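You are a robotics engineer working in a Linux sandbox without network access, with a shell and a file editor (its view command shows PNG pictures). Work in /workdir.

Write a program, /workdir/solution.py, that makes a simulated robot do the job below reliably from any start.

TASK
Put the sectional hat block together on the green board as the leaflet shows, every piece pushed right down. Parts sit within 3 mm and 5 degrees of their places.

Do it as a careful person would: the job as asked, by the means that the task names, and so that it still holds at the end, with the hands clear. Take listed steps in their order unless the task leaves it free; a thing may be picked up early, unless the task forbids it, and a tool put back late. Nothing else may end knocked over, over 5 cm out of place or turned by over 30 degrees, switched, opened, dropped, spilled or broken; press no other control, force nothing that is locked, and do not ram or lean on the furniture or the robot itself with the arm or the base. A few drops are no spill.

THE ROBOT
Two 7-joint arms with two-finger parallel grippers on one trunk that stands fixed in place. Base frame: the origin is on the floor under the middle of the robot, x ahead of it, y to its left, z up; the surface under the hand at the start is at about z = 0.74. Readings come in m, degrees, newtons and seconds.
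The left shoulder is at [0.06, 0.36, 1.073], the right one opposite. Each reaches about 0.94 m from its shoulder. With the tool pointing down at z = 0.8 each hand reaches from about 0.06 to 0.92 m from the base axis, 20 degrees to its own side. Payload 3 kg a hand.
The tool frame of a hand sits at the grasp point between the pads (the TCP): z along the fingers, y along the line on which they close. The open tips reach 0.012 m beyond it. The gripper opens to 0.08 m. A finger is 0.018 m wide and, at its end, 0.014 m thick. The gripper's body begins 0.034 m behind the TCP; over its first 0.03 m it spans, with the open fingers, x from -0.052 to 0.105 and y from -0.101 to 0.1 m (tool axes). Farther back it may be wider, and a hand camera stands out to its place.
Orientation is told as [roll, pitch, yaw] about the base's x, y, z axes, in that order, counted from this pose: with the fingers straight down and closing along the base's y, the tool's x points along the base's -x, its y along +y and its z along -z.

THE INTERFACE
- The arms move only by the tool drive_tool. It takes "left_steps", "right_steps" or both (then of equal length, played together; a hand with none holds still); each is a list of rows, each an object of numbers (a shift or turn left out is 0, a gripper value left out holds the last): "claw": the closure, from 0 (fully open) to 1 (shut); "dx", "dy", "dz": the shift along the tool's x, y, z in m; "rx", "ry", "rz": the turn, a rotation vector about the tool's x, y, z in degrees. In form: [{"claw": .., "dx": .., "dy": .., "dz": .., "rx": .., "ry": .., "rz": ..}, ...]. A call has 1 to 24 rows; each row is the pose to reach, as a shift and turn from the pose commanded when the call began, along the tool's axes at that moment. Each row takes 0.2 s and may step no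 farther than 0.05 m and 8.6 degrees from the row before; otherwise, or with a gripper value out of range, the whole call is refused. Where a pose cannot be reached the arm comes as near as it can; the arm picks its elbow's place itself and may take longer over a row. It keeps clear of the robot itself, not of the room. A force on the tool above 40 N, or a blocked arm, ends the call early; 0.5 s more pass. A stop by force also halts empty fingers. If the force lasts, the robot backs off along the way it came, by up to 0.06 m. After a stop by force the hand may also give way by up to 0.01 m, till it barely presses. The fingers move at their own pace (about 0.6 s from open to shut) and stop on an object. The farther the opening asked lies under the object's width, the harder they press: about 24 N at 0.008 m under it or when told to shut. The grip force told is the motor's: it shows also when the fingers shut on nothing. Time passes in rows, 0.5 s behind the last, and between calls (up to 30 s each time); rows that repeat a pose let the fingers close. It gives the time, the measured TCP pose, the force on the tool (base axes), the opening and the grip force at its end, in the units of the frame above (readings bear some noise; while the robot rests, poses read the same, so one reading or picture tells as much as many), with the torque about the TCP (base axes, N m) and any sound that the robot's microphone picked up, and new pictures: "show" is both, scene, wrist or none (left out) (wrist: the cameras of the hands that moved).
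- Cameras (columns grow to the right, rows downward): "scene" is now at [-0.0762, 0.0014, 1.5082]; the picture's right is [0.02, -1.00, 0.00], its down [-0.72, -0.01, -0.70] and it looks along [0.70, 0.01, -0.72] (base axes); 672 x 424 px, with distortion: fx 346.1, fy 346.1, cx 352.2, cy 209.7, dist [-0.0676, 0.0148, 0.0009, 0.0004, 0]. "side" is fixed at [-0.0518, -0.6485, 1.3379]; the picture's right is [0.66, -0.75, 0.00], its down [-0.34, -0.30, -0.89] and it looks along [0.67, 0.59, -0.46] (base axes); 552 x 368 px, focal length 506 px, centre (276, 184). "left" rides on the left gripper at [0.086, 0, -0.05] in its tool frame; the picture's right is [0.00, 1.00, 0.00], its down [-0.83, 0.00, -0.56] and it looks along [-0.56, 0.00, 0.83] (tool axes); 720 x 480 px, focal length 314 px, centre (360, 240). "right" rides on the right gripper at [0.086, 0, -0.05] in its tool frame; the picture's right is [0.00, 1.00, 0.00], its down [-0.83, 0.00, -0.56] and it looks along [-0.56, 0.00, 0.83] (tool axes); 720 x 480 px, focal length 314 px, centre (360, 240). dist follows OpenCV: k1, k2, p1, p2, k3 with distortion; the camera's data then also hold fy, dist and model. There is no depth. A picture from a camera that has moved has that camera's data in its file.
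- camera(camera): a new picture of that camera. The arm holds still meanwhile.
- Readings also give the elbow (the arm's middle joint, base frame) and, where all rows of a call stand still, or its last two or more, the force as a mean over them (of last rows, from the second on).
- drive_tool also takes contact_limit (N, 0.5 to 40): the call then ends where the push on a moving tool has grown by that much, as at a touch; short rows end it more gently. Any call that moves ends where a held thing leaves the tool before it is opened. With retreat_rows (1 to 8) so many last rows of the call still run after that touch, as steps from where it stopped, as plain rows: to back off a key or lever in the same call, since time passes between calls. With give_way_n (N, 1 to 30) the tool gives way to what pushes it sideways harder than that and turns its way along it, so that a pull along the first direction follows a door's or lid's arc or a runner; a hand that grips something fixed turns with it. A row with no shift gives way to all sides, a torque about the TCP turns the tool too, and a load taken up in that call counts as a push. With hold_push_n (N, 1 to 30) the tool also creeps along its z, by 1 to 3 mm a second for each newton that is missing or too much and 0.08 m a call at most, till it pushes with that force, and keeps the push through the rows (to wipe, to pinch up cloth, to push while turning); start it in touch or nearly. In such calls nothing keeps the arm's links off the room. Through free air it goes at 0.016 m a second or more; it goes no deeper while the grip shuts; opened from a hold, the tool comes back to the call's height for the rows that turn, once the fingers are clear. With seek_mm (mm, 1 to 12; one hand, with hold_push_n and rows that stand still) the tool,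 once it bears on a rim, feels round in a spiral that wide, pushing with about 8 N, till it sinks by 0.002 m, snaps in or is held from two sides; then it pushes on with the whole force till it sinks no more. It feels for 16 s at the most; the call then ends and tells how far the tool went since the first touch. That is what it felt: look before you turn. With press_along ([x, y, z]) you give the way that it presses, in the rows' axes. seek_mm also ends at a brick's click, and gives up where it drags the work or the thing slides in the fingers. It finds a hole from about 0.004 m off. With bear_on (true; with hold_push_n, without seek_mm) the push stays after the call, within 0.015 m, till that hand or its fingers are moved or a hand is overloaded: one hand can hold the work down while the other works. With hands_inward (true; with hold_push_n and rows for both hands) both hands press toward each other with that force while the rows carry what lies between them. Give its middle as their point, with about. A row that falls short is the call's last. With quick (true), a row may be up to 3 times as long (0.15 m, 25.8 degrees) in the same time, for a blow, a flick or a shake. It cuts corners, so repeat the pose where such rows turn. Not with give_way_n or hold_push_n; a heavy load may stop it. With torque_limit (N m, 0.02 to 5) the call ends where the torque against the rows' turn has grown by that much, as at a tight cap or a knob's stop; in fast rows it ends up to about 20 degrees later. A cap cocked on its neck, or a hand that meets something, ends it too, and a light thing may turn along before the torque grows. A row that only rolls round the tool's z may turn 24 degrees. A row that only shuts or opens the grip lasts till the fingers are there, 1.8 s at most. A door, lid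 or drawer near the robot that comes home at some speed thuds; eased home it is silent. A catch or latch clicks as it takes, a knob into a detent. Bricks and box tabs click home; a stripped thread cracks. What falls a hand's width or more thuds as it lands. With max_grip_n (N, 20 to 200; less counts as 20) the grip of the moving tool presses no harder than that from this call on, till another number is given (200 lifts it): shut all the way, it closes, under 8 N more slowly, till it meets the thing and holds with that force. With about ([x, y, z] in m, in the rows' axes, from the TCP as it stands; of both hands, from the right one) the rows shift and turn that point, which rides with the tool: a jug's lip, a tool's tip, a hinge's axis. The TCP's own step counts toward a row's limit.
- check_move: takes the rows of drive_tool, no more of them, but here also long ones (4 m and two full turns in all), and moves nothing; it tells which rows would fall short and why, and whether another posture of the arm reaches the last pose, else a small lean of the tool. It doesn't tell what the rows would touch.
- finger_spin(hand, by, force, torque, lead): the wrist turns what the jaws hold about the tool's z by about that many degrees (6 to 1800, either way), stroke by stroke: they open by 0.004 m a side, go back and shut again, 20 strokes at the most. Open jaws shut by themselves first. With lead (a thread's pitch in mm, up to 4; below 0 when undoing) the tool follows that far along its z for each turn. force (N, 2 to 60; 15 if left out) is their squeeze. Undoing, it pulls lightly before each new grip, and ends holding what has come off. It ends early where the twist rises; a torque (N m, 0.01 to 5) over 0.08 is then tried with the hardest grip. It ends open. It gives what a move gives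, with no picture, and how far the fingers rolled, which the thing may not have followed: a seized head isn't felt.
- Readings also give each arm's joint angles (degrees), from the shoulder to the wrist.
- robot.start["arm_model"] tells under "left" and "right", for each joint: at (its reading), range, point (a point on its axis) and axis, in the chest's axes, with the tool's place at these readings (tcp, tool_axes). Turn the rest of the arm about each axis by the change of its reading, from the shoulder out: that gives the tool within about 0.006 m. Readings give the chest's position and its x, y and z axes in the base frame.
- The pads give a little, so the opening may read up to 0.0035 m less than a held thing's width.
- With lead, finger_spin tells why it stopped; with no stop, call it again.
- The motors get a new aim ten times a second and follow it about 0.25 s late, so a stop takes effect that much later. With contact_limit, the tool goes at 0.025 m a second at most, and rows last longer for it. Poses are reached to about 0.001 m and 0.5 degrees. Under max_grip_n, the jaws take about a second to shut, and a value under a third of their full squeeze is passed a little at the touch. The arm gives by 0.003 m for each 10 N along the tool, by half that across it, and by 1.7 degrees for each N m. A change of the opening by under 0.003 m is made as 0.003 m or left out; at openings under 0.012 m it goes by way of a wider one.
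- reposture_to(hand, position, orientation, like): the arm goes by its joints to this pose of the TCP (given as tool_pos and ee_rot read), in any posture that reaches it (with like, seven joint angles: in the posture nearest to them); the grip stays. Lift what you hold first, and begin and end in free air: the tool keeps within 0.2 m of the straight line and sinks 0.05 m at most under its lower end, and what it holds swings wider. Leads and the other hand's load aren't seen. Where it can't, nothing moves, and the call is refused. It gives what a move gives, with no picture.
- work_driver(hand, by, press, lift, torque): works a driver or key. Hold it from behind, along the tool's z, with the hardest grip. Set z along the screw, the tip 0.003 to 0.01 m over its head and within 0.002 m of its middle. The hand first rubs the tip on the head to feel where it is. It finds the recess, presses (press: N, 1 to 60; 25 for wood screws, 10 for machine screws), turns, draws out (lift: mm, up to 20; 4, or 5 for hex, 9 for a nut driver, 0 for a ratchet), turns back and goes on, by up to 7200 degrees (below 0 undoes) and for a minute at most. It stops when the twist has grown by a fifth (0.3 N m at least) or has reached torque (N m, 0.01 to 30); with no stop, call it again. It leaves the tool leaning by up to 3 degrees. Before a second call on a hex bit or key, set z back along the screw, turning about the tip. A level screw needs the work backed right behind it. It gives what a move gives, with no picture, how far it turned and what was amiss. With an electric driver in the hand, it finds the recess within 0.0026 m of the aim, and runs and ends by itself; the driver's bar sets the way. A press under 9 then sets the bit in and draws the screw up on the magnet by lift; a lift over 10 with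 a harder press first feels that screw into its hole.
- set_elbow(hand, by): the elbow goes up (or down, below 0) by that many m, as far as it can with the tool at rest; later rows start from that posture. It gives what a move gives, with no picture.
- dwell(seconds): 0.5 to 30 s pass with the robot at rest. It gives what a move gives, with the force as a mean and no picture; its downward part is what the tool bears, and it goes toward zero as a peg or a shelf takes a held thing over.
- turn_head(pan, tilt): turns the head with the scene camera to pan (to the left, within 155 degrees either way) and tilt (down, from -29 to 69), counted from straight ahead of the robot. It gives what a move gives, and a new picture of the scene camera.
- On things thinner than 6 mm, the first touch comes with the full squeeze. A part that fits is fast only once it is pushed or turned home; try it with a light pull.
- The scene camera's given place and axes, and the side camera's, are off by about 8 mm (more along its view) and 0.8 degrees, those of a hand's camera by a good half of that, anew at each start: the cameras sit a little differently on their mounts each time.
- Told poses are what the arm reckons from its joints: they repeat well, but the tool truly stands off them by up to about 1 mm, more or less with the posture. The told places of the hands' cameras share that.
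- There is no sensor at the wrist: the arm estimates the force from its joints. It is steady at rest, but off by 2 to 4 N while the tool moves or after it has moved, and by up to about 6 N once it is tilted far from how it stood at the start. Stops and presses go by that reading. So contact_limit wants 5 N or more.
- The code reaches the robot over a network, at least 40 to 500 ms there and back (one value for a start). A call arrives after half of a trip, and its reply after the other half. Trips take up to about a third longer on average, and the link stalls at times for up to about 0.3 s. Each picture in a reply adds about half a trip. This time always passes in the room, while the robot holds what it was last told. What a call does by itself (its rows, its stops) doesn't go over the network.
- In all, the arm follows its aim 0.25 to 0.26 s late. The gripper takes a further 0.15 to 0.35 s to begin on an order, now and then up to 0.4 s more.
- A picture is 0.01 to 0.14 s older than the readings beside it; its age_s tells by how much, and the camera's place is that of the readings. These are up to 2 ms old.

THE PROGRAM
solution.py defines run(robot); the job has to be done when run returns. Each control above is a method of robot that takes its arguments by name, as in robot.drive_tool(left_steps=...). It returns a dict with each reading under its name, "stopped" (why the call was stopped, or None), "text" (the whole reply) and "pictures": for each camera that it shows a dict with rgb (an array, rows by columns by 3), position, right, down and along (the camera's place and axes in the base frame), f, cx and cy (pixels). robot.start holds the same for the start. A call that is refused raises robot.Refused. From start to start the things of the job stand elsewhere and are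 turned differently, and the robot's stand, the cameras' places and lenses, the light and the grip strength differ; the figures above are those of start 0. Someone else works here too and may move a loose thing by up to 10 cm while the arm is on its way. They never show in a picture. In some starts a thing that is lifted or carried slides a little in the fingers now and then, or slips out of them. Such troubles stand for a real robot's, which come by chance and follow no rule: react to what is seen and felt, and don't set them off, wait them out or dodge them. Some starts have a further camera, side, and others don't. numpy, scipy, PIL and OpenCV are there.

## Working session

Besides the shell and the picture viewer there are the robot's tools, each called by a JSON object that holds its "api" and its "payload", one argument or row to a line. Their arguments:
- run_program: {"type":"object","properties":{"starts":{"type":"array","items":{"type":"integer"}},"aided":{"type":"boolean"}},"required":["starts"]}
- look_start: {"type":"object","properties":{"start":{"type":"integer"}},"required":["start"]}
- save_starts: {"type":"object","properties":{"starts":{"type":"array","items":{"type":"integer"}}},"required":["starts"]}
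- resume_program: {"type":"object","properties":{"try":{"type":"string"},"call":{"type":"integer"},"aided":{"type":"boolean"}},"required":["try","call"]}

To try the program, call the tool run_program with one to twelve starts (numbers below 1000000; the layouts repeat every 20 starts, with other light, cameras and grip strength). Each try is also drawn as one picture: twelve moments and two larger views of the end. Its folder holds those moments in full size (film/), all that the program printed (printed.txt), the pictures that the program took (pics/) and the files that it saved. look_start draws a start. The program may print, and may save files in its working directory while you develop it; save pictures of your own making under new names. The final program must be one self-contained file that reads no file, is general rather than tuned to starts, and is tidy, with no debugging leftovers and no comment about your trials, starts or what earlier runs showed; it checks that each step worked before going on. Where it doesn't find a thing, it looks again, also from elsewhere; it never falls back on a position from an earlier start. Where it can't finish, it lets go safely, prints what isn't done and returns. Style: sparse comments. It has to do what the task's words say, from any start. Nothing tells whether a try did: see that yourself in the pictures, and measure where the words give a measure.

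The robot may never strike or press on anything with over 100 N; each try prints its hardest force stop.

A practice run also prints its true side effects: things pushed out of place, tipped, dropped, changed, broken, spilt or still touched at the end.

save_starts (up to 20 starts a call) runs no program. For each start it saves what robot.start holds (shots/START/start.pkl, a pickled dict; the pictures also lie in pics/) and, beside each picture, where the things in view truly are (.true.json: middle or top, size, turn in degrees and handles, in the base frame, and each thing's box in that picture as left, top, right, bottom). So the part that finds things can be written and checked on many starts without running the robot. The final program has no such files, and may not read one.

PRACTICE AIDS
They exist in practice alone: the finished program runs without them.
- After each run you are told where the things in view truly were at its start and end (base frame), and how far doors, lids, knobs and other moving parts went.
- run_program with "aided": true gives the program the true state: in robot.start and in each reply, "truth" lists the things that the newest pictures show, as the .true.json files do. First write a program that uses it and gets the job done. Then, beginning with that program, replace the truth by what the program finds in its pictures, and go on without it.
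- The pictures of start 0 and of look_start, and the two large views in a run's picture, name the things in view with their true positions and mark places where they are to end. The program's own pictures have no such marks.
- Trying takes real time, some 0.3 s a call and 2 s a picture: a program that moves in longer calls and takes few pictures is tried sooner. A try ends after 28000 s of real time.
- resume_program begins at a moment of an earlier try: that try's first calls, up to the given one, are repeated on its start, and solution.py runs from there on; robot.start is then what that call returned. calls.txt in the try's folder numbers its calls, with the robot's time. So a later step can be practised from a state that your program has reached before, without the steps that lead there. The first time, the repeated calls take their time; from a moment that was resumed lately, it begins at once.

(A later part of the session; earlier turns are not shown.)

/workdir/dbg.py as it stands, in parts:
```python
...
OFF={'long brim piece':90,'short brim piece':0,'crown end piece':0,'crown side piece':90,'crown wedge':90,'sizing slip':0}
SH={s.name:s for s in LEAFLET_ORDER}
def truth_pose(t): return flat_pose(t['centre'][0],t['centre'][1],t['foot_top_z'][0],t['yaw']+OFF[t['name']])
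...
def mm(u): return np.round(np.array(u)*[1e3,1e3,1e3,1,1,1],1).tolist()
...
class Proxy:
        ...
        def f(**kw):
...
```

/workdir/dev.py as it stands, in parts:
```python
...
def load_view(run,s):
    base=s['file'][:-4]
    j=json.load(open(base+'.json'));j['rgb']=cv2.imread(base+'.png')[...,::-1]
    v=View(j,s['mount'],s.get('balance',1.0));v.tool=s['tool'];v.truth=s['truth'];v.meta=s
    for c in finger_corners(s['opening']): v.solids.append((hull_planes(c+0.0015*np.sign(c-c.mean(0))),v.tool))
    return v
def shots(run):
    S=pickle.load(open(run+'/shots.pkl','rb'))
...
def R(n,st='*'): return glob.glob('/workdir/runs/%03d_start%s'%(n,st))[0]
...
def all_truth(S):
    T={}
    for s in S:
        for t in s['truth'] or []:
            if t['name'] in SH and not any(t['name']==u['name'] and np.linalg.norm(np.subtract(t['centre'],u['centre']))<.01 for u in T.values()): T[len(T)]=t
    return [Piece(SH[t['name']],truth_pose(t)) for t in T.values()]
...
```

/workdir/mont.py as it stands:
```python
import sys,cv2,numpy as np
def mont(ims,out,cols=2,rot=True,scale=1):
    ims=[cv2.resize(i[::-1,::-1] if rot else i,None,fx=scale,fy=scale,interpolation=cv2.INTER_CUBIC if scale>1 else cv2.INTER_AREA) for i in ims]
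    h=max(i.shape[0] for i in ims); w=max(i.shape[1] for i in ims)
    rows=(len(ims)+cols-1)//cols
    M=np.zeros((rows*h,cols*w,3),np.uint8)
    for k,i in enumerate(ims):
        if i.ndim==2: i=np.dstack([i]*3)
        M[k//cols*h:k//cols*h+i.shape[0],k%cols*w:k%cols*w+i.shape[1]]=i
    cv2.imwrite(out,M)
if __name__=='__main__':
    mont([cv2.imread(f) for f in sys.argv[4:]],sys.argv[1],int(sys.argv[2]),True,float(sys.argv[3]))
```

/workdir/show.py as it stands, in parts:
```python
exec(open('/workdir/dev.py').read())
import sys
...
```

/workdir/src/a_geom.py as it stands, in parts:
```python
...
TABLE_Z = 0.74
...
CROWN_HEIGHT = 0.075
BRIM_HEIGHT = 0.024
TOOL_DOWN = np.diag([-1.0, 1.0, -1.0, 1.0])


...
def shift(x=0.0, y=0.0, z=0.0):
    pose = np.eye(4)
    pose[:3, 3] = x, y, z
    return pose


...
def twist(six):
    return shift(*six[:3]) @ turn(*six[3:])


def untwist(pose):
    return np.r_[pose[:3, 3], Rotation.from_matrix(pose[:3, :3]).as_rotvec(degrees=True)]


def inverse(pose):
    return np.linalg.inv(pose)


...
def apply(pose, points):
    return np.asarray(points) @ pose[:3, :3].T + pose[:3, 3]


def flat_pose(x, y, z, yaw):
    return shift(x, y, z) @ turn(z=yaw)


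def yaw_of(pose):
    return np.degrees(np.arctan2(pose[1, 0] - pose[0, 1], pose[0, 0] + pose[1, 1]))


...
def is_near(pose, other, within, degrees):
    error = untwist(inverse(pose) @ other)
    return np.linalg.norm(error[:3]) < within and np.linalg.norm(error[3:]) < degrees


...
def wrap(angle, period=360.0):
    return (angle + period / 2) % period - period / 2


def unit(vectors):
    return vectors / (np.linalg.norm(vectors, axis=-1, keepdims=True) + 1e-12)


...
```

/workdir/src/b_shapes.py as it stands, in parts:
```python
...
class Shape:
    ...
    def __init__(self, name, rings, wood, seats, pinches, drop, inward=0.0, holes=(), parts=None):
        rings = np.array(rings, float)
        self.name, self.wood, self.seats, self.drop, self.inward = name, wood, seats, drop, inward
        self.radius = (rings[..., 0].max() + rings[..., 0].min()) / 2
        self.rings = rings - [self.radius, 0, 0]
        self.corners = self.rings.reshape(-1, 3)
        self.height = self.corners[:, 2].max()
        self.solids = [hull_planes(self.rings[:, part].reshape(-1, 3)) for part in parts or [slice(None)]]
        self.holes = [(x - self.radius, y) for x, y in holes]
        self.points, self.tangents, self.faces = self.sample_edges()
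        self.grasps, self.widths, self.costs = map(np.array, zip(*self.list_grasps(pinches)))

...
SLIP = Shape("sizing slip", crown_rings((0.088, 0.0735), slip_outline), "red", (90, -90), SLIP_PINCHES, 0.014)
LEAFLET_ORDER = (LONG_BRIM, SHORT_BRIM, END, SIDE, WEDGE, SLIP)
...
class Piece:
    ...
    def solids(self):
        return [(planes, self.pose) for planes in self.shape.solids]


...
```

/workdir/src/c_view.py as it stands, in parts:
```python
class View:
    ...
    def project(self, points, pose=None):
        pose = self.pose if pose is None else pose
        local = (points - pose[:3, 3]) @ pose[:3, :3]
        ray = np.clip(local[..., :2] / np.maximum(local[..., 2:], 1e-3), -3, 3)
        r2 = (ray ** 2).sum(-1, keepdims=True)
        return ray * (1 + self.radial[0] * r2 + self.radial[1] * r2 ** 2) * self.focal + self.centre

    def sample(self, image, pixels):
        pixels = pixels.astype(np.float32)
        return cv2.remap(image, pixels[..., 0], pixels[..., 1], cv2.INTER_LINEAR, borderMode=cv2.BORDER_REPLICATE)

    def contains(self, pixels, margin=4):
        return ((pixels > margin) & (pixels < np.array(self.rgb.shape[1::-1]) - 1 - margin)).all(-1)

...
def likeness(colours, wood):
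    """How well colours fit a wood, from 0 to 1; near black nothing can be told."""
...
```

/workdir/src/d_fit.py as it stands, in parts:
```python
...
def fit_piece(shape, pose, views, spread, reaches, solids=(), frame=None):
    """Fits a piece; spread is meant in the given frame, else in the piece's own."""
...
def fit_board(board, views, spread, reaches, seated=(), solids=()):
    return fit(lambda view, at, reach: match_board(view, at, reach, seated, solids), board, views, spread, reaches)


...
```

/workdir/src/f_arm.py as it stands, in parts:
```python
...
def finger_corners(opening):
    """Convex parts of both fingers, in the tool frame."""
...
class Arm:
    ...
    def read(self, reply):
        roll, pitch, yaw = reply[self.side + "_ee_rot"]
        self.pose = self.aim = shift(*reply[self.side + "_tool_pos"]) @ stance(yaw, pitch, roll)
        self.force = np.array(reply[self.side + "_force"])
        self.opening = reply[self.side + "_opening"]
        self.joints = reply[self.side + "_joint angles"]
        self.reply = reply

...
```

```bash
cd /workdir && cat > t12.py <<'E'
exec(open('dev.py').read())
import sys
# hover estimator vs truth
D=[]
for r in sorted(glob.glob('runs/014_*'))+[R(13)]:
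    S=shots(r);last=None
    B=np.mean([[q for q in S if q['side']==sd and q['board'] is not None][0]['board'][:2,3] for sd in ('left','right')],0)
    B=np.array([round((B[0]-.042)/.05)*.05+.042,round((B[1]-.02)/.05)*.05+.02])
    for k,s in enumerate(S):
        if s['tag']=='refit_load' and S[k-1]['tag']=='pick':
            name,held=s['load'];sh=SH[name];v=load_view(0,s);shut=load_view(0,S[k-1])
            if (v.tool@held)[2,3]<.765: continue
            T=[t for t in v.truth if t['name']==name and np.linalg.norm(truth_pose(t)[:3,3]-(v.tool@held)[:3,3])<.02]
            if not T or np.linalg.norm(truth_pose(T[0])[:2,3]-B)>.13: continue
            pose=shut.tool@held
            others=[x for a,b,c in S[k-1]['pieces'] if .02<np.linalg.norm(b[:3,3]-pose[:3,3])<.2 for x in Piece(SH[a],b).solids()]
            D.append(dict(run=r[5:],call=s['call'],shape=sh,pre=[load_view(0,S[k-3]),load_view(0,S[k-2])],shut=shut,v=v,held=held,T=T[0],B=B,board=s['board'],others=others,seated=[Piece(SH[a],b,c) for a,b,c in s['pieces'] if c is not None]))
def ev(d,verbose=True):
    sh=d['shape'];pose=d['shut'].tool@d['held']
    pose=flat_pose(*pose[:2,3],.745 if sh is SLIP else .74,yaw_of(pose))
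    pose,s0=fit_piece(sh,pose,d['pre'],[.01,.01,.0004,.1,.1,5],(.005,.003,.0015,.001),d['others'])
    p1,s1=fit_piece(sh,pose,[d['shut']],[.0007,.003,.0007,.7,.5,3],(.003,.002,.001,.001),d['others'],d['shut'].tool)
    held=inverse(d['shut'].tool)@p1;v=d['v']
    p2,s2=fit_piece(sh,v.tool@held,[v],[.0007,.0004,.0007,.7,1.5,.7],(.002,.001,.001),(),v.tool)
    p3,s3=fit_piece(sh,v.tool@held,[v],[.003]*3+[3]*3,(.004,.002,.001,.001))
    b,sb=fit_board(d['board'],[v],[.002]*3+[.15,.15,.4],(.003,.002,.001),d['seated'],Piece(sh,p2).solids())
    b0,sb0=fit_board(d['board'],[v],[.001]*3+[.1,.1,.3],(.003,.002,.001),d['seated'],Piece(sh,p2).solids())
    T=d['T'];rel=np.array(T['centre'][:2])-d['B'];out=[]
    for p,bb in ((v.tool@held,d['board']),(p2,d['board']),(p3,d['board']),(v.tool@held,b),(p2,b),(p3,b),(p2,b0)):
        q=inverse(bb)@p@shift(z=sh.height/2)
        out.append([*((q[:2,3]-rel)*1e3),wrap(yaw_of(q)-T['yaw']-OFF[sh.name],180)])
    out=np.array(out)
    if verbose: print(d['run'][2:],d['call'],sh.name[:9].ljust(9),'%.2f %.2f %.2f %.2f b %.2f'%(s0,s1,s2,s3,sb),' | '.join('%4.1f %4.1f %4.1f'%tuple(o) for o in out[[0,1,3,4,5]]),T['tilt'])
    return out
if __name__=='__main__':
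    O=np.array([ev(d) for d in D])
    print(np.sqrt((O**2).mean(0)).round(2));print(np.abs(O).max(0).round(1))
E
python t12.py
```

```text
4_start1 54 long brim 0.69 0.78 0.78 0.78 b 0.90  0.8  0.2 -0.2 |  0.8  0.3 -0.2 |  0.2 -0.3 -0.3 |  0.2 -0.2 -0.2 |  0.2 -0.2 -0.2 0
4_start1 78 long brim 0.76 0.75 0.70 0.70 b 0.84  0.9 -0.5  0.0 |  0.9 -0.6  0.1 |  0.7 -0.5  0.1 |  0.7 -0.7  0.1 |  0.7 -0.7  0.1 0
4_start1 102 short bri 0.73 0.75 0.54 0.54 b 0.77  0.9 -1.4 -0.3 |  0.9 -1.4 -0.3 |  1.0 -0.8 -0.2 |  1.0 -0.8 -0.1 |  1.0 -0.9 -0.1 0
4_start1 126 short bri 0.68 0.66 0.61 0.61 b 0.66  0.3 -0.0  0.9 |  0.4 -0.1  0.8 |  0.5  0.1  0.9 |  0.6  0.0  0.7 |  0.6 -0.0  0.7 1
4_start1 151 crown end 0.82 0.76 0.81 0.81 b 0.45 -0.2  0.2 -0.0 | -0.2  0.2 -0.2 | -0.4  0.2 -0.0 | -0.4  0.2 -0.1 | -0.4  0.2 -0.1 0
4_start1 176 crown end 0.88 0.81 0.81 0.81 b 0.47  0.5  0.2 -0.0 |  0.6  0.2 -0.0 |  0.8 -0.6  0.0 |  0.8 -0.6 -0.0 |  0.8 -0.6 -0.1 0
4_start1 201 crown sid 0.84 0.70 0.46 0.46 b 0.48  0.6 -0.4 -0.2 |  0.6 -0.7 -0.3 | -0.1 -0.7 -0.0 | -0.1 -1.0 -0.1 | -0.0 -1.1 -0.3 0
4_start1 227 crown sid 0.88 0.89 0.46 0.46 b 0.47 -0.8  0.2 -0.1 | -0.9  0.2 -0.1 | -1.2 -0.3 -0.2 | -1.3 -0.3 -0.2 | -1.4 -0.3 -0.1 0
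4_start1 249 crown wed 0.81 0.82 0.73 0.69 b 0.58  0.3 -0.1  0.1 |  0.3 -0.1  0.1 |  0.2 -0.4  0.0 |  0.2 -0.4  0.1 |  0.2 -0.3  0.8 0
4_start1 272 sizing sl 0.82 0.84 0.80 0.81 b 0.51 -0.1 -0.1  0.0 | -0.3 -0.1 -0.2 | -0.6 -0.1  0.0 | -0.7 -0.2 -0.2 | -0.7 -0.2 -0.2 0
4_start1 297 sizing sl 0.78 0.82 0.92 0.92 b 0.50 -0.3  0.3  0.1 | -0.0  0.3  0.0 | -0.4 -0.2  0.0 | -0.1 -0.1 -0.1 | -0.0 -0.1 -0.1 0
4_start2 57 long brim 0.81 0.75 0.74 0.74 b 0.93 -0.4  1.0  0.2 | -0.4  1.1 -0.3 | -0.9  0.3  0.2 | -0.8  0.5 -0.4 | -0.9  0.5 -0.4 0
4_start2 82 long brim 0.63 0.74 0.71 0.77 b 0.76 -0.1 -1.2 -0.7 | -0.0 -1.5 -0.5 | -0.5 -1.2 -0.7 | -0.5 -1.5 -0.5 | -0.6 -1.6 -0.6 2
4_start2 107 short bri 0.66 0.63 0.70 0.70 b 0.67  2.4  0.4  0.5 |  2.4  0.5  0.6 | -0.0 -0.1  0.4 |  0.0  0.0  0.5 |  0.0  0.0  0.5 1
4_start3 55 long brim 0.79 0.74 0.70 0.71 b 0.91  0.2 -0.7 -0.0 |  0.2 -0.8 -0.2 | -0.1  0.3 -0.1 | -0.1  0.2 -0.3 | -0.1  0.2 -0.3 1
4_start3 80 long brim 0.75 0.60 0.40 0.47 b 0.74  0.6  0.1  0.2 |  0.6 -0.0  0.0 |  0.8  1.0  0.3 |  0.8  0.8  0.2 |  0.7  0.7  0.1 3
4_start3 106 short bri 0.66 0.64 0.65 0.65 b 0.64  0.6  0.1 -0.2 |  0.6  0.2  0.0 | -1.0  0.1  0.0 | -1.0  0.2  0.3 | -1.0  0.2  0.3 0
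4_start3 133 short bri 0.68 0.68 0.52 0.53 b 0.65 -1.1  0.3  0.5 | -1.0  0.3  0.5 | -0.8  0.3  0.4 | -0.7  0.4  0.4 | -0.6  0.4  0.4 0
4_start3 157 crown end 0.75 0.63 0.80 0.80 b 0.48 -0.5  0.7 -0.8 | -0.4  0.7 -0.7 |  1.0  1.3 -0.9 |  1.0  1.3 -0.8 |  1.0  1.3 -0.8 0
4_start3 181 crown end 0.85 0.81 0.77 0.78 b 0.41 -0.8  0.0  0.4 | -0.9 -0.1  0.4 | -0.7 -0.2  0.3 | -0.9 -0.3  0.3 | -0.9 -0.3  0.3 0
4_start3 211 crown sid 0.74 0.75 0.45 0.45 b 0.48  0.1  0.1 -0.1 |  0.2  0.1 -0.1 | -0.4 -0.2  0.1 | -0.3 -0.1  0.1 | -0.4 -0.1  0.2 0
4_start3 234 crown sid 0.86 0.76 0.42 0.42 b 0.62 -1.4  0.3 -0.2 | -1.4  0.0 -0.1 | -1.1  0.2 -0.2 | -1.1 -0.1 -0.1 | -1.2 -0.2 -0.0 0
4_start3 258 crown wed 0.69 0.73 0.62 0.62 b 0.52 -0.8 -0.1  0.3 | -0.8 -0.1  0.3 | -0.8 -0.0  0.2 | -0.8  0.0  0.3 | -0.8 -0.0  0.4 0
4_start3 282 sizing sl 0.70 0.70 0.79 0.82 b 0.52 -0.1  0.2 -0.1 | -0.9  0.4  0.1 | -0.3  0.4 -0.1 | -1.1  0.6  0.0 | -1.1  0.6  0.0 0
4_start3 307 sizing sl 0.69 0.74 0.90 0.91 b 0.50 -0.6  0.2 -0.5 | -0.1  0.0 -0.4 | -0.3  0.3 -0.5 |  0.2  0.1 -0.5 |  0.4  0.1 -0.5 0
4_start4 54 long brim 0.73 0.70 0.67 0.68 b 0.92 -0.4 -0.4  0.0 | -0.2  0.1 -0.5 | -0.7 -0.0  0.0 | -0.6  0.5 -0.4 | -0.6  0.6 -0.4 1
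4_start4 78 long brim 0.78 0.76 0.75 0.75 b 0.85  0.4  0.1  0.1 |  0.4  0.0  0.2 |  0.4  0.2  0.3 |  0.4  0.1  0.3 |  0.5  0.1  0.3 0
4_start4 100 short bri 0.61 0.58 0.73 0.73 b 0.65 -0.7  0.4  0.1 | -0.7  0.3  0.1 | -2.0  1.1  0.5 | -2.0  1.1  0.4 | -2.0  1.1  0.4 0
4_start4 128 short bri 0.76 0.73 0.61 0.62 b 0.57 -1.1 -0.9 -1.4 | -0.4 -0.9 -0.6 | -1.3 -0.8 -1.4 | -0.6 -0.8 -0.6 | -0.5 -0.8 -0.3 2
4_start4 157 crown end 0.88 0.84 0.78 0.77 b 0.46 -0.1  0.5  0.3 | -0.2  0.4  0.1 | -0.6  0.1  0.2 | -0.7  0.0  0.1 | -0.7  0.0  0.0 0
4_start5 56 long brim 0.83 0.77 0.75 0.77 b 0.93 -0.8 -1.6 -0.7 | -0.8 -1.4 -0.7 | -0.7 -0.6 -0.7 | -0.7 -0.5 -0.7 | -0.7 -0.5 -0.6 3
4_start5 120 long brim 0.81 0.79 0.67 0.67 b 0.81  1.0 -0.4  0.7 |  0.9 -0.4  0.7 |  1.3 -0.0  0.7 |  1.1  0.0  0.7 |  1.1  0.0  0.6 1
4_start5 156 short bri 0.71 0.73 0.46 0.45 b 0.58  0.6  0.9 -0.1 |  0.5  1.0 -0.0 |  0.1  0.2 -0.1 | -0.0  0.2  0.0 | -0.0  0.2  0.0 0
4_start6 57 long brim 0.68 0.80 0.82 0.83 b 0.97 -0.7  0.4  0.1 | -0.7  0.3 -0.1 | -0.6  0.6  0.1 | -0.5  0.5 -0.1 | -0.5  0.5 -0.1 1
4_start6 120 long brim 0.64 0.44 0.57 0.68 b 0.80  0.5  0.0  0.8 |  0.9 -0.6  0.8 |  0.7  0.2  0.9 |  1.0 -0.4  1.0 |  0.8 -0.6  0.7 3
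4_start6 147 short bri 0.80 0.81 0.65 0.65 b 0.64 -0.8  0.4 -0.3 | -0.8  0.4 -0.3 | -0.4  0.1 -0.2 | -0.5  0.2 -0.2 | -0.5  0.2 -0.2 0
4_start6 175 short bri 0.80 0.78 0.32 0.74 b 0.75 -1.3  0.2  1.3 | -1.3 -0.4  1.0 | -1.1  0.6  1.3 | -1.1  0.0  1.0 | -0.4  0.6  0.3 4
4_start6 201 crown end 0.84 0.79 0.84 0.84 b 0.51  0.1  0.1 -0.1 |  0.1  0.1 -0.1 | -0.5  1.0  0.0 | -0.5  1.0 -0.0 | -0.5  1.0 -0.0 0
4_start6 224 crown end 0.90 0.90 0.74 0.74 b 0.51  0.3 -0.8  0.4 |  0.3 -0.8  0.3 |  0.5 -1.0  0.4 |  0.5 -1.0  0.4 |  0.5 -1.0  0.4 0
4_start6 251 crown sid 0.83 0.80 0.15 0.21 b 0.39  0.7  0.7 -0.7 |  0.7 -0.0 -0.6 | -0.4  1.4 -0.6 | -0.4  0.7 -0.5 | -0.2  1.7 -3.5 2
4_start6 277 crown sid 0.88 0.85 0.45 0.45 b 0.45 -0.4 -0.4 -0.0 | -0.5 -0.5  0.0 | -0.6 -0.3 -0.1 | -0.7 -0.5 -0.1 | -0.8 -0.5  0.1 1
4_start6 307 crown wed 0.74 0.55 0.34 0.43 b 0.46 -0.7 -1.3 -0.1 | -0.5 -1.3 -0.1 | -1.4 -0.5 -0.2 | -1.2 -0.6 -0.2 | -1.2 -0.7  0.9 1
4_start6 333 sizing sl 0.63 0.58 0.61 0.60 b 0.53 -0.4 -0.9  0.2 | -0.5 -1.2  0.2 | -0.8  0.0  0.1 | -0.9 -0.4  0.1 | -0.8 -0.3  0.1 1
4_start6 358 sizing sl 0.64 0.42 0.33 0.34 b 0.49  0.1  0.6 -0.2 |  0.1  0.4 -0.3 | -0.6 -0.1 -0.2 | -0.6 -0.3 -0.3 | -0.6 -0.4 -0.3 0
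r/runs/013_start1 56 long brim 0.71 0.79 0.74 0.74 b 0.90 -0.4  0.3  0.5 | -0.3  0.5  0.1 | -0.6 -0.1  0.4 | -0.6  0.1  0.0 | -0.6  0.1  0.0 1
r/runs/013_start1 84 long brim 0.78 0.72 0.69 0.69 b 0.85  0.3 -0.6 -0.5 |  0.2 -0.7 -0.6 |  0.4 -0.9 -0.5 |  0.3 -1.0 -0.6 |  0.3 -1.1 -0.6 0
r/runs/013_start1 114 short bri 0.75 0.74 0.57 0.58 b 0.74 -0.0 -1.1 -0.1 | -0.0 -1.2 -0.1 | -0.3 -0.5 -0.1 | -0.3 -0.6 -0.0 | -0.3 -0.6  0.0 0
r/runs/013_start1 145 short bri 0.70 0.67 0.62 0.62 b 0.67 -0.1  0.7  0.9 | -0.0  0.7  0.8 |  0.2  0.7  0.8 |  0.3  0.7  0.7 |  0.3  0.6  0.6 0
r/runs/013_start1 177 crown end 0.76 0.74 0.81 0.81 b 0.51 -0.3  0.5  0.2 | -0.4  0.5  0.1 | -0.5  1.0  0.3 | -0.6  1.0  0.1 | -0.6  1.0  0.1 0
r/runs/013_start1 209 crown end 0.90 0.80 0.80 0.80 b 0.48  0.7  0.0 -0.1 |  0.7  0.0 -0.1 |  0.3 -0.5 -0.1 |  0.4 -0.5 -0.1 |  0.4 -0.5 -0.1 0
r/runs/013_start1 240 crown sid 0.82 0.72 0.46 0.45 b 0.47  0.6  0.1 -0.2 |  0.7 -0.1 -0.2 | -0.1 -0.4  0.1 | -0.0 -0.6  0.1 | -0.0 -0.7 -0.0 0
r/runs/013_start1 269 crown sid 0.88 0.89 0.48 0.48 b 0.51 -0.4  0.5  0.4 | -0.5  0.5  0.3 | -0.8 -0.2  0.3 | -0.9 -0.2  0.2 | -0.9 -0.2  0.2 0
r/runs/013_start1 298 crown wed 0.79 0.82 0.72 0.69 b 0.58  1.0 -0.6  0.0 |  1.0 -0.5  0.2 |  0.3 -0.6  0.0 |  0.3 -0.6  0.1 |  0.3 -0.5  0.7 1
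r/runs/013_start1 325 sizing sl 0.75 0.79 0.91 0.91 b 0.55 -0.3 -0.3  0.3 |  0.1 -0.3  0.2 | -0.8 -0.4  0.3 | -0.4 -0.4  0.2 | -0.3 -0.4  0.2 0
r/runs/013_start1 349 sizing sl 0.77 0.85 0.76 0.76 b 0.50 -0.1  0.7  0.1 | -0.2  0.7 -0.1 | -0.7  0.8  0.1 | -0.8  0.8 -0.1 | -0.8  0.8 -0.1 0
[[0.69 0.59 0.45]
 [0.69 0.62 0.38]
 [0.67 0.65 0.62]
 [0.74 0.59 0.45]
 [0.74 0.59 0.38]
 [0.72 0.64 0.6 ]
 [0.71 0.6  0.38]]
[[2.4 1.6 1.4]
 [2.4 1.5 1. ]
 [2.4 1.5 3.6]
 [2.  1.4 1.4]
 [2.  1.5 1. ]
 [2.  1.7 3.5]
 [1.8 1.5 1. ]]
```

```bash
cd /workdir && cat > t13.py <<'E'
__name__='x'
exec(open('t12.py').read())
E=[]
for d in D:
    sh=d['shape'];pose=d['shut'].tool@d['held']
    pose=flat_pose(*pose[:2,3],.745 if sh is SLIP else .74,yaw_of(pose))
    pose,s0=fit_piece(sh,pose,d['pre'],[.01,.01,.0004,.1,.1,5],(.005,.003,.0015,.001),d['others'])
    p1,s1=fit_piece(sh,pose,[d['shut']],[.0007,.003,.0007,.7,.5,3],(.003,.002,.001,.001),d['others'],d['shut'].tool)
    held=inverse(d['shut'].tool)@p1;v=d['v']
    d['p2'],s2=fit_piece(sh,v.tool@held,[v],[.0007,.0004,.0007,.7,1.5,.7],(.002,.001,.001),(),v.tool)
for sp in ([1e-6]*3+[1e-3]*3,[.002]*3+[.15,.15,.4],[.001,.001,.0001,.01,.01,.3],[.0003,.0003,.0003,.05,.05,.1],[.0001,.0001,.0001,.02,.02,.04],[.00005,.00005,.00005,.01,.01,.02]):
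    O=[]
    for d in D:
        sh=d['shape'];v=d['v']
        b,sb=fit_board(d['board'],[v],sp,(.003,.002,.001),d['seated'],Piece(sh,d['p2']).solids())
        T=d['T'];rel=np.array(T['centre'][:2])-d['B'];o=[]
        for bb in (b,d['board']@twist(.5*untwist(inverse(d['board'])@b))):
            q=inverse(bb)@d['p2']@shift(z=sh.height/2)
            o+=[*((q[:2,3]-rel)*1e3),wrap(yaw_of(q)-T['yaw']-OFF[sh.name],180)]
        O.append(o)
    O=np.array(O);print(sp,np.sqrt((O**2).mean(0)).round(2),np.abs(O).max(0).round(1),O.mean(0).round(2))
E
python t13.py
```

```text
[1e-06, 1e-06, 1e-06, 0.001, 0.001, 0.001] [0.69 0.62 0.38 0.69 0.62 0.38] [2.4 1.5 1.  2.4 1.5 1. ] [-0.01 -0.1   0.   -0.01 -0.1   0.  ]
[0.002, 0.002, 0.002, 0.15, 0.15, 0.4] [0.74 0.59 0.38 0.65 0.56 0.37] [2.  1.5 1.  1.3 1.5 1. ] [-0.27 -0.06  0.02 -0.14 -0.08  0.01]
[0.001, 0.001, 0.0001, 0.01, 0.01, 0.3] [0.71 0.65 0.38 0.64 0.58 0.38] [1.4 1.8 1.  1.3 1.5 1. ] [-0.22 -0.09  0.02 -0.11 -0.09  0.01]
[0.0003, 0.0003, 0.0003, 0.05, 0.05, 0.1] [0.68 0.58 0.38 0.68 0.59 0.38] [2.3 1.4 1.  2.4 1.4 1. ] [-0.06 -0.11  0.01 -0.03 -0.11  0.01]
[0.0001, 0.0001, 0.0001, 0.02, 0.02, 0.04] [0.69 0.61 0.38 0.69 0.62 0.38] [2.4 1.4 1.  2.4 1.5 1. ] [-0.  -0.1  0.  -0.  -0.1  0. ]
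[5e-05, 5e-05, 5e-05, 0.01, 0.01, 0.02] [0.69 0.62 0.38 0.69 0.62 0.38] [2.4 1.5 1.  2.4 1.5 1. ] [-0.01 -0.1   0.   -0.01 -0.1   0.  ]
```

```bash
cd /workdir
cat > src/e_find.py <<'E'


class Hull:
    """For each wood, the space that shows its colour from all sides."""
    CELL = 0.004

    def __init__(self, views, low, high):
        self.low = np.array([*low, TABLE_Z - 0.002])
        axes = [np.arange(a, b, self.CELL) for a, b in zip(self.low, (*high, TABLE_Z + 0.15))]
        self.grid = np.stack(np.meshgrid(*axes, indexing="ij"), -1)
        points, seen = self.grid.reshape(len(axes[0]), -1, 3), []
        for view in views:
            colours = cv2.GaussianBlur(view.rgb, (0, 0), 1.0)
            woods = np.stack([likeness(colours, wood) for wood in TINTS], -1)
            # Another wood may be in front, so it counts for a little.
            woods = np.maximum(woods, 0.4 * woods.max(-1, keepdims=True)).astype(np.float32)
            woods[view.fingers] = np.nan
            pixels = view.project(points)
            seen.append(np.where(view.contains(pixels, 1)[..., None], view.sample(woods, pixels), np.nan))
        ranked = np.sort(seen, 0)
        filled = np.nan_to_num(ranked[:3].mean(0)).reshape(*self.grid.shape[:3], -1)
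        self.filled = dict(zip(TINTS, np.moveaxis(filled, -1, 0)))
E
python - <<'E'
import re
s=open('/workdir/dev.py').read()
s=s.replace("    return v\ndef shots","    v.fingers=finger_mask(v,s['opening'])\n    return v\ndef finger_mask(v,o):\n    M=np.zeros(v.rgb.shape[:2],np.uint8)\n    for c in finger_corners(o):\n        cv2.fillConvexPoly(M,cv2.convexHull(v.project(apply(v.tool,c+.003*np.sign(c-c.mean(0)))).round().astype(np.int32)),1)\n    return M>0\ndef shots")
open('/workdir/dev.py','w').write(s)
E
cat > t14.py <<'E'
exec(open('dev.py').read())
import sys
ims=[]
for st_ in sys.argv[1:]:
  S=shots(R(15,st_))
  for side,sg in (('left',1),('right',-1)):
    V=[load_view(0,s) for s in S if s['tag']=='survey' and s['side']==side]
    b=V[0].meta['board'][:3,3];t=time.time()
    H=Hull(V,(b[0]-.3,min(b[1]+sg*.1,b[1]+sg*.65)),(b[0]+.2,max(b[1]+sg*.1,b[1]+sg*.65)));print(time.time()-t)
    F=np.stack([H.filled[w] for w in ('dark','light','red')],-1)
    for z in (3,6,12,18,22): ims.append((F[:,:,z]*255).astype(np.uint8))
mont(ims,'tmp/m.png',5,True,2)
E
python t14.py 20 22
```

```text
0.819969654083252
0.7193014621734619
0.6785283088684082
0.7841203212738037
```

View /workdir/tmp/m.png

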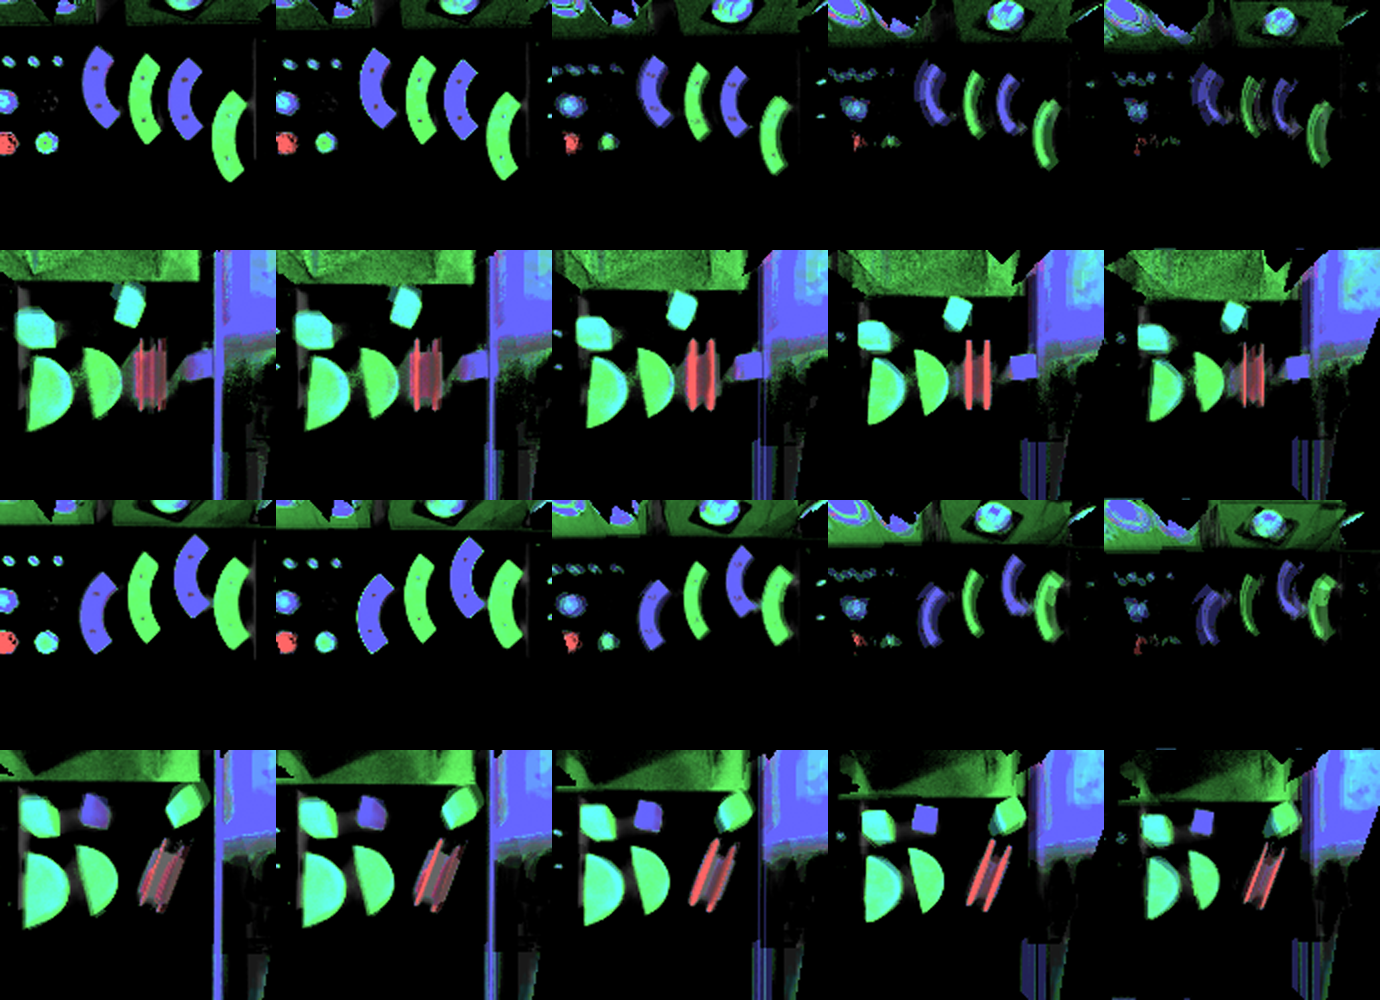

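```bash
cd /workdir && cat > src/e_find.py <<'E'


class Hull:
    """For each wood, the space that shows its colour from all sides."""
    CELL = 0.004
    PAD = 32

    def __init__(self, views, low, high):
        self.low = np.array([*low, TABLE_Z])
        axes = [np.arange(a, b, self.CELL) for a, b in zip(self.low, (*high, TABLE_Z + 0.17))]
        grid, seen = np.stack(np.meshgrid(*axes, indexing="ij"), -1), []
        for view in views:
            colours = cv2.GaussianBlur(view.rgb, (0, 0), 1.0)
            woods = np.stack([likeness(colours, wood) for wood in TINTS], -1)
            # A piece of another wood may be in front, so that counts for a little.
            woods = np.maximum(woods, 0.4 * woods.max(-1, keepdims=True)).astype(np.float32)
            woods[view.fingers] = np.nan
            pixels = view.project(grid.reshape(len(grid), -1, 3))
            seen.append(np.where(view.contains(pixels, 1)[..., None], view.sample(woods, pixels), np.nan))
        filled = np.nan_to_num(np.sort(seen, 0)[:3].mean(0)).reshape(*grid.shape[:3], -1)
        self.filled = {wood: np.pad(filled[..., k], self.PAD, constant_values=0.4) for k, wood in enumerate(TINTS)}

    def places(self, shape, stands):
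        """Tries the piece everywhere in each stand (a turn and a height); gives scores and poses, the best first."""
        filled = self.filled[shape.wood]
        strides = np.array(filled.strides) // filled.itemsize
        some = slice(None, None, len(shape.points) // 150 + 1)
        points, normals = shape.points[some], unit(shape.faces[some].sum(1))
        found = []
        for stand in stands:
            core = apply(stand, shape.core)
            level = round((core[2] - TABLE_Z) / self.CELL) + self.PAD
            spots = np.argwhere(filled[..., level] > 0.6)
            if not len(spots):
                continue
            skin, out = apply(stand, points) - core, normals @ stand[:3, :3].T
            around = (skin + 0.007 * unit(out * [1, 1, 0]))[np.abs(out[:, 2]) < 0.8]
            inside, outside = (filled.ravel()[(spots @ strides[:2] + level)[:, None]
                                              + (p / self.CELL).round().astype(int) @ strides].mean(1)
                               for p in (skin - 0.003 * out, around))
            score = inside - 0.7 * outside
            while score.max() > 0.25:
                spot = spots[score.argmax()]
                found.append((score.max(), shift(*(self.low[:2] + (spot - self.PAD) * self.CELL - core[:2])) @ stand))
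                score[np.linalg.norm(spots - spot, axis=1) < 6] = 0
        return sorted(found, key=lambda place: -place[0])


def upright_stands(shape):
    return [flat_pose(0, 0, TABLE_Z + SLOT_FLOOR * (shape is SLIP), yaw) for yaw in range(0, 360, 6)]


def shortlist(shape, places, count):
    """The best few places; at each spot, only clearly different turns that score about as well."""
    spots = []
    for score, pose in places:
        core = apply(pose, shape.core)
        spot = next((s for s in spots if np.linalg.norm(apply(s[0][1], shape.core) - core) < 0.02), None)
        if spot is None:
            spots.append([(score, pose)])
        elif score > spot[0][0] - 0.15 and len(spot) < 6 and not any(is_near(pose, other, 1, 40) for _, other in spot):
            spot.append((score, pose))
    return spots[:count]
E
python - <<'E'
s=open('/workdir/src/a_geom.py').read()
s=s.replace("BRIM_HEIGHT = 0.024\n","BRIM_HEIGHT = 0.024\nSLOT_FLOOR = 0.005\n")
open('/workdir/src/a_geom.py','w').write(s)
s=open('/workdir/src/b_shapes.py').read()
s=s.replace("        self.grasps, self.widths","        middle = self.points[np.abs(self.points[:, 1]) < 0.025]\n        self.core = (middle.min(0) + middle.max(0)) / 2\n        self.grasps, self.widths")
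open('/workdir/src/b_shapes.py','w').write(s)
E
cat > t15.py <<'E'
exec(open('dev.py').read())
import sys
for st_ in sys.argv[1:]:
  S=shots(R(15,st_));T=all_truth(S)
  for side,sg in (('left',1),('right',-1)):
    V=[load_view(0,s) for s in S if s['tag']=='survey' and s['side']==side]
    b=V[0].meta['board'][:3,3];t=time.time()
    H=Hull(V,(b[0]-.3,min(b[1]+sg*.1,b[1]+sg*.65)),(b[0]+.2,max(b[1]+sg*.1,b[1]+sg*.65)))
    for sh in LEAFLET_ORDER:
        for spot in shortlist(sh,H.places(sh,upright_stands(sh)),4):
            fits=[fit_piece(sh,p,V,[.005,.005,.0004,.1,.1,5],(.006,.004,.002,.002)) for sc,p in spot]
            p,su=max(fits,key=lambda f:f[1])
            tt=[q for q in T if q.shape is sh and np.linalg.norm(q.pose[:3,3]-p[:3,3])<.015]
            e=mm(untwist(inverse(tt[0].pose)@p)) if tt else None
            print(st_,side[0],sh.name[:10].ljust(10),'hull %.2f'%spot[0][0],'sup',[round(f[1],2) for f in fits],e and [e[0],e[1],e[5]])
    print('t',round(time.time()-t,1))
E
python t15.py 20 22
```

```text
20 l long brim  hull 0.93 sup [np.float64(0.86)] [1.1, 0.3, 0.4]
20 l long brim  hull 0.83 sup [np.float64(0.84)] [1.0, -0.8, -0.1]
20 l long brim  hull 0.70 sup [np.float64(0.54)] None
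20 l long brim  hull 0.66 sup [np.float64(0.48)] None
20 l short brim hull 0.91 sup [np.float64(0.8)] [0.7, -0.2, 0.5]
20 l short brim hull 0.89 sup [np.float64(0.77)] [0.5, 1.0, 1.0]
20 l short brim hull 0.67 sup [np.float64(0.47)] None
20 l short brim hull 0.66 sup [np.float64(0.52)] None
20 l crown end  hull 0.37 sup [np.float64(0.12), np.float64(0.09)] None
20 l crown end  hull 0.36 sup [np.float64(0.08), np.float64(0.06), np.float64(0.11), np.float64(0.15)] None
20 l crown end  hull 0.36 sup [np.float64(0.11)] None
20 l crown end  hull 0.34 sup [np.float64(0.08), np.float64(0.07)] None
20 l crown side hull 0.44 sup [np.float64(0.18), np.float64(0.17), np.float64(0.15), np.float64(0.18), np.float64(0.14), np.float64(0.14)] None
20 l crown side hull 0.38 sup [np.float64(0.07), np.float64(0.07), np.float64(0.15), np.float64(0.08), np.float64(0.06), np.float64(0.13)] None
20 l crown side hull 0.35 sup [np.float64(0.1), np.float64(0.08), np.float64(0.08), np.float64(0.07), np.float64(0.08), np.float64(0.07)] None
20 l crown side hull 0.35 sup [np.float64(0.14), np.float64(0.14), np.float64(0.07), np.float64(0.06), np.float64(0.07), np.float64(0.07)] None
20 l crown wedg hull 0.59 sup [np.float64(0.14), np.float64(0.14), np.float64(0.19), np.float64(0.19)] None
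20 l crown wedg hull 0.56 sup [np.float64(0.1), np.float64(0.14), np.float64(0.14), np.float64(0.14)] None
20 l crown wedg hull 0.54 sup [np.float64(0.12), np.float64(0.13)] None
20 l crown wedg hull 0.54 sup [np.float64(0.17), np.float64(0.18), np.float64(0.22), np.float64(0.22)] None
t 4.3
20 r long brim  hull 0.45 sup [np.float64(0.16), np.float64(0.1), np.float64(0.1)] None
20 r long brim  hull 0.44 sup [np.float64(0.16), np.float64(0.1)] None
20 r long brim  hull 0.43 sup [np.float64(0.1), np.float64(0.14), np.float64(0.07), np.float64(0.11)] None
20 r long brim  hull 0.42 sup [np.float64(0.14), np.float64(0.07)] None
20 r short brim hull 0.46 sup [np.float64(0.16), np.float64(0.15)] None
20 r short brim hull 0.43 sup [np.float64(0.17), np.float64(0.09)] None
20 r short brim hull 0.42 sup [np.float64(0.17), np.float64(0.18), np.float64(0.15), np.float64(0.09), np.float64(0.12)] None
20 r short brim hull 0.42 sup [np.float64(0.13), np.float64(0.14), np.float64(0.18)] None
20 r crown end  hull 0.83 sup [np.float64(0.85)] [0.0, 0.0, -0.3]
20 r crown end  hull 0.79 sup [np.float64(0.88)] [-0.2, -0.1, -0.4]
20 r crown end  hull 0.60 sup [np.float64(0.35)] None
20 r crown end  hull 0.58 sup [np.float64(0.41)] None
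20 r crown side hull 0.81 sup [np.float64(0.71), np.float64(0.41), np.float64(0.84), np.float64(0.36)] [-0.6, -0.3, 0.0]
20 r crown side hull 0.69 sup [np.float64(0.59), np.float64(0.31), np.float64(0.77), np.float64(0.29), np.float64(0.26)] [-1.5, -0.5, -0.2]
20 r crown side hull 0.58 sup [np.float64(0.12), np.float64(0.19), np.float64(0.08), np.float64(0.16), np.float64(0.21), np.float64(0.21)] None
20 r crown side hull 0.58 sup [np.float64(0.27), np.float64(0.25), np.float64(0.28), np.float64(0.24), np.float64(0.2), np.float64(0.14)] None
20 r crown wedg hull 0.71 sup [np.float64(0.36), np.float64(0.36), np.float64(0.45), np.float64(0.45)] None
20 r crown wedg hull 0.61 sup [np.float64(0.68), np.float64(0.68), np.float64(0.38), np.float64(0.38)] [0.1, 1.1, 179.6]
20 r crown wedg hull 0.61 sup [np.float64(0.32), np.float64(0.32), np.float64(0.31), np.float64(0.3), np.float64(0.18), np.float64(0.21)] None
20 r crown wedg hull 0.52 sup [np.float64(0.04), np.float64(0.09), np.float64(0.05), np.float64(0.09), np.float64(0.05), np.float64(0.05)] None
20 r sizing sli hull 0.76 sup [np.float64(0.7), np.float64(0.61)] [0.1, -0.6, -0.2]
20 r sizing sli hull 0.71 sup [np.float64(0.63), np.float64(0.72)] [0.0, -0.8, -0.1]
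20 r sizing sli hull 0.54 sup [np.float64(0.42), np.float64(0.43)] None
20 r sizing sli hull 0.54 sup [np.float64(0.44), np.float64(0.45)] None
t 6.9
22 l long brim  hull 0.92 sup [np.float64(0.81)] [0.7, -0.4, -0.4]
22 l long brim  hull 0.82 sup [np.float64(0.79)] [0.8, 0.1, -0.3]
22 l long brim  hull 0.72 sup [np.float64(0.5)] None
22 l long brim  hull 0.66 sup [np.float64(0.48)] None
22 l short brim hull 0.89 sup [np.float64(0.73)] [0.5, 0.5, 0.1]
22 l short brim hull 0.85 sup [np.float64(0.68)] [0.7, -0.0, 0.3]
22 l short brim hull 0.69 sup [np.float64(0.44)] None
22 l short brim hull 0.68 sup [np.float64(0.51)] None
22 l crown end  hull 0.39 sup [np.float64(0.08), np.float64(0.12), np.float64(0.08), np.float64(0.12)] None
22 l crown end  hull 0.37 sup [np.float64(0.09), np.float64(0.09), np.float64(0.13)] None
22 l crown end  hull 0.36 sup [np.float64(0.06)] None
22 l crown end  hull 0.34 sup [np.float64(0.11)] None
22 l crown side hull 0.47 sup [np.float64(0.13), np.float64(0.17), np.float64(0.13), np.float64(0.14), np.float64(0.16), np.float64(0.13)] None
22 l crown side hull 0.41 sup [np.float64(0.1), np.float64(0.12), np.float64(0.2), np.float64(0.08), np.float64(0.06), np.float64(0.07)] None
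22 l crown side hull 0.38 sup [np.float64(0.06), np.float64(0.06), np.float64(0.09), np.float64(0.07), np.float64(0.06), np.float64(0.05)] None
22 l crown side hull 0.36 sup [np.float64(0.04), np.float64(0.12), np.float64(0.1), np.float64(0.06), np.float64(0.06), np.float64(0.05)] None
22 l crown wedg hull 0.60 sup [np.float64(0.17), np.float64(0.15), np.float64(0.18), np.float64(0.18)] None
22 l crown wedg hull 0.57 sup [np.float64(0.11), np.float64(0.11), np.float64(0.13), np.float64(0.15)] None
22 l crown wedg hull 0.56 sup [np.float64(0.14), np.float64(0.14), np.float64(0.17), np.float64(0.2)] None
22 l crown wedg hull 0.54 sup [np.float64(0.06), np.float64(0.07), np.float64(0.13), np.float64(0.13)] None
t 4.5
22 r long brim  hull 0.43 sup [np.float64(0.11), np.float64(0.13), np.float64(0.07)] None
22 r long brim  hull 0.42 sup [np.float64(0.09), np.float64(0.14), np.float64(0.04), np.float64(0.1)] None
22 r long brim  hull 0.41 sup [np.float64(0.11), np.float64(0.14), np.float64(0.06), np.float64(0.07)] None
22 r long brim  hull 0.40 sup [np.float64(0.07), np.float64(0.09), np.float64(0.1), np.float64(0.04), np.float64(0.13), np.float64(0.12)] None
22 r short brim hull 0.42 sup [np.float64(0.13), np.float64(0.14), np.float64(0.1), np.float64(0.12), np.float64(0.14), np.float64(0.08)] None
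22 r short brim hull 0.41 sup [np.float64(0.14), np.float64(0.16), np.float64(0.11)] None
22 r short brim hull 0.41 sup [np.float64(0.13), np.float64(0.1), np.float64(0.07), np.float64(0.09), np.float64(0.11), np.float64(0.07)] None
22 r short brim hull 0.41 sup [np.float64(0.09), np.float64(0.05), np.float64(0.05), np.float64(0.06), np.float64(0.09), np.float64(0.11)] None
22 r crown end  hull 0.94 sup [np.float64(0.83)] [1.0, -0.3, -0.9]
22 r crown end  hull 0.77 sup [np.float64(0.82)] [0.6, 0.0, -0.6]
22 r crown end  hull 0.65 sup [np.float64(0.44)] [-0.9, -14.8, -20.0]
22 r crown end  hull 0.60 sup [np.float64(0.32)] None
22 r crown side hull 0.71 sup [np.float64(0.69), np.float64(0.45), np.float64(0.85), np.float64(0.39), np.float64(0.15)] [0.4, -1.2, -0.4]
22 r crown side hull 0.68 sup [np.float64(0.64), np.float64(0.46), np.float64(0.77), np.float64(0.33), np.float64(0.17), np.float64(0.12)] [-0.6, -1.2, -0.3]
22 r crown side hull 0.62 sup [np.float64(0.1), np.float64(0.16), np.float64(0.19), np.float64(0.16), np.float64(0.16), np.float64(0.11)] None
22 r crown side hull 0.61 sup [np.float64(0.16), np.float64(0.13), np.float64(0.15), np.float64(0.14), np.float64(0.07), np.float64(0.09)] None
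22 r crown wedg hull 0.61 sup [np.float64(0.66), np.float64(0.66), np.float64(0.39), np.float64(0.39)] [0.1, -0.6, 179.6]
22 r crown wedg hull 0.56 sup [np.float64(0.05), np.float64(0.07), np.float64(0.05), np.float64(0.07), np.float64(0.03), np.float64(0.03)] None
22 r crown wedg hull 0.49 sup [np.float64(0.18), np.float64(0.18), np.float64(0.15), np.float64(0.15), np.float64(0.14), np.float64(0.14)] None
22 r crown wedg hull 0.48 sup [np.float64(0.13), np.float64(0.13), np.float64(0.12), np.float64(0.12), np.float64(0.07), np.float64(0.07)] None
22 r sizing sli hull 0.69 sup [np.float64(0.66), np.float64(0.59)] [1.0, -0.2, 0.1]
22 r sizing sli hull 0.62 sup [np.float64(0.59), np.float64(0.53)] [0.8, -1.1, 0.0]
22 r sizing sli hull 0.56 sup [np.float64(0.42), np.float64(0.43)] None
22 r sizing sli hull 0.54 sup [np.float64(0.41), np.float64(0.4)] None
t 7.2
```

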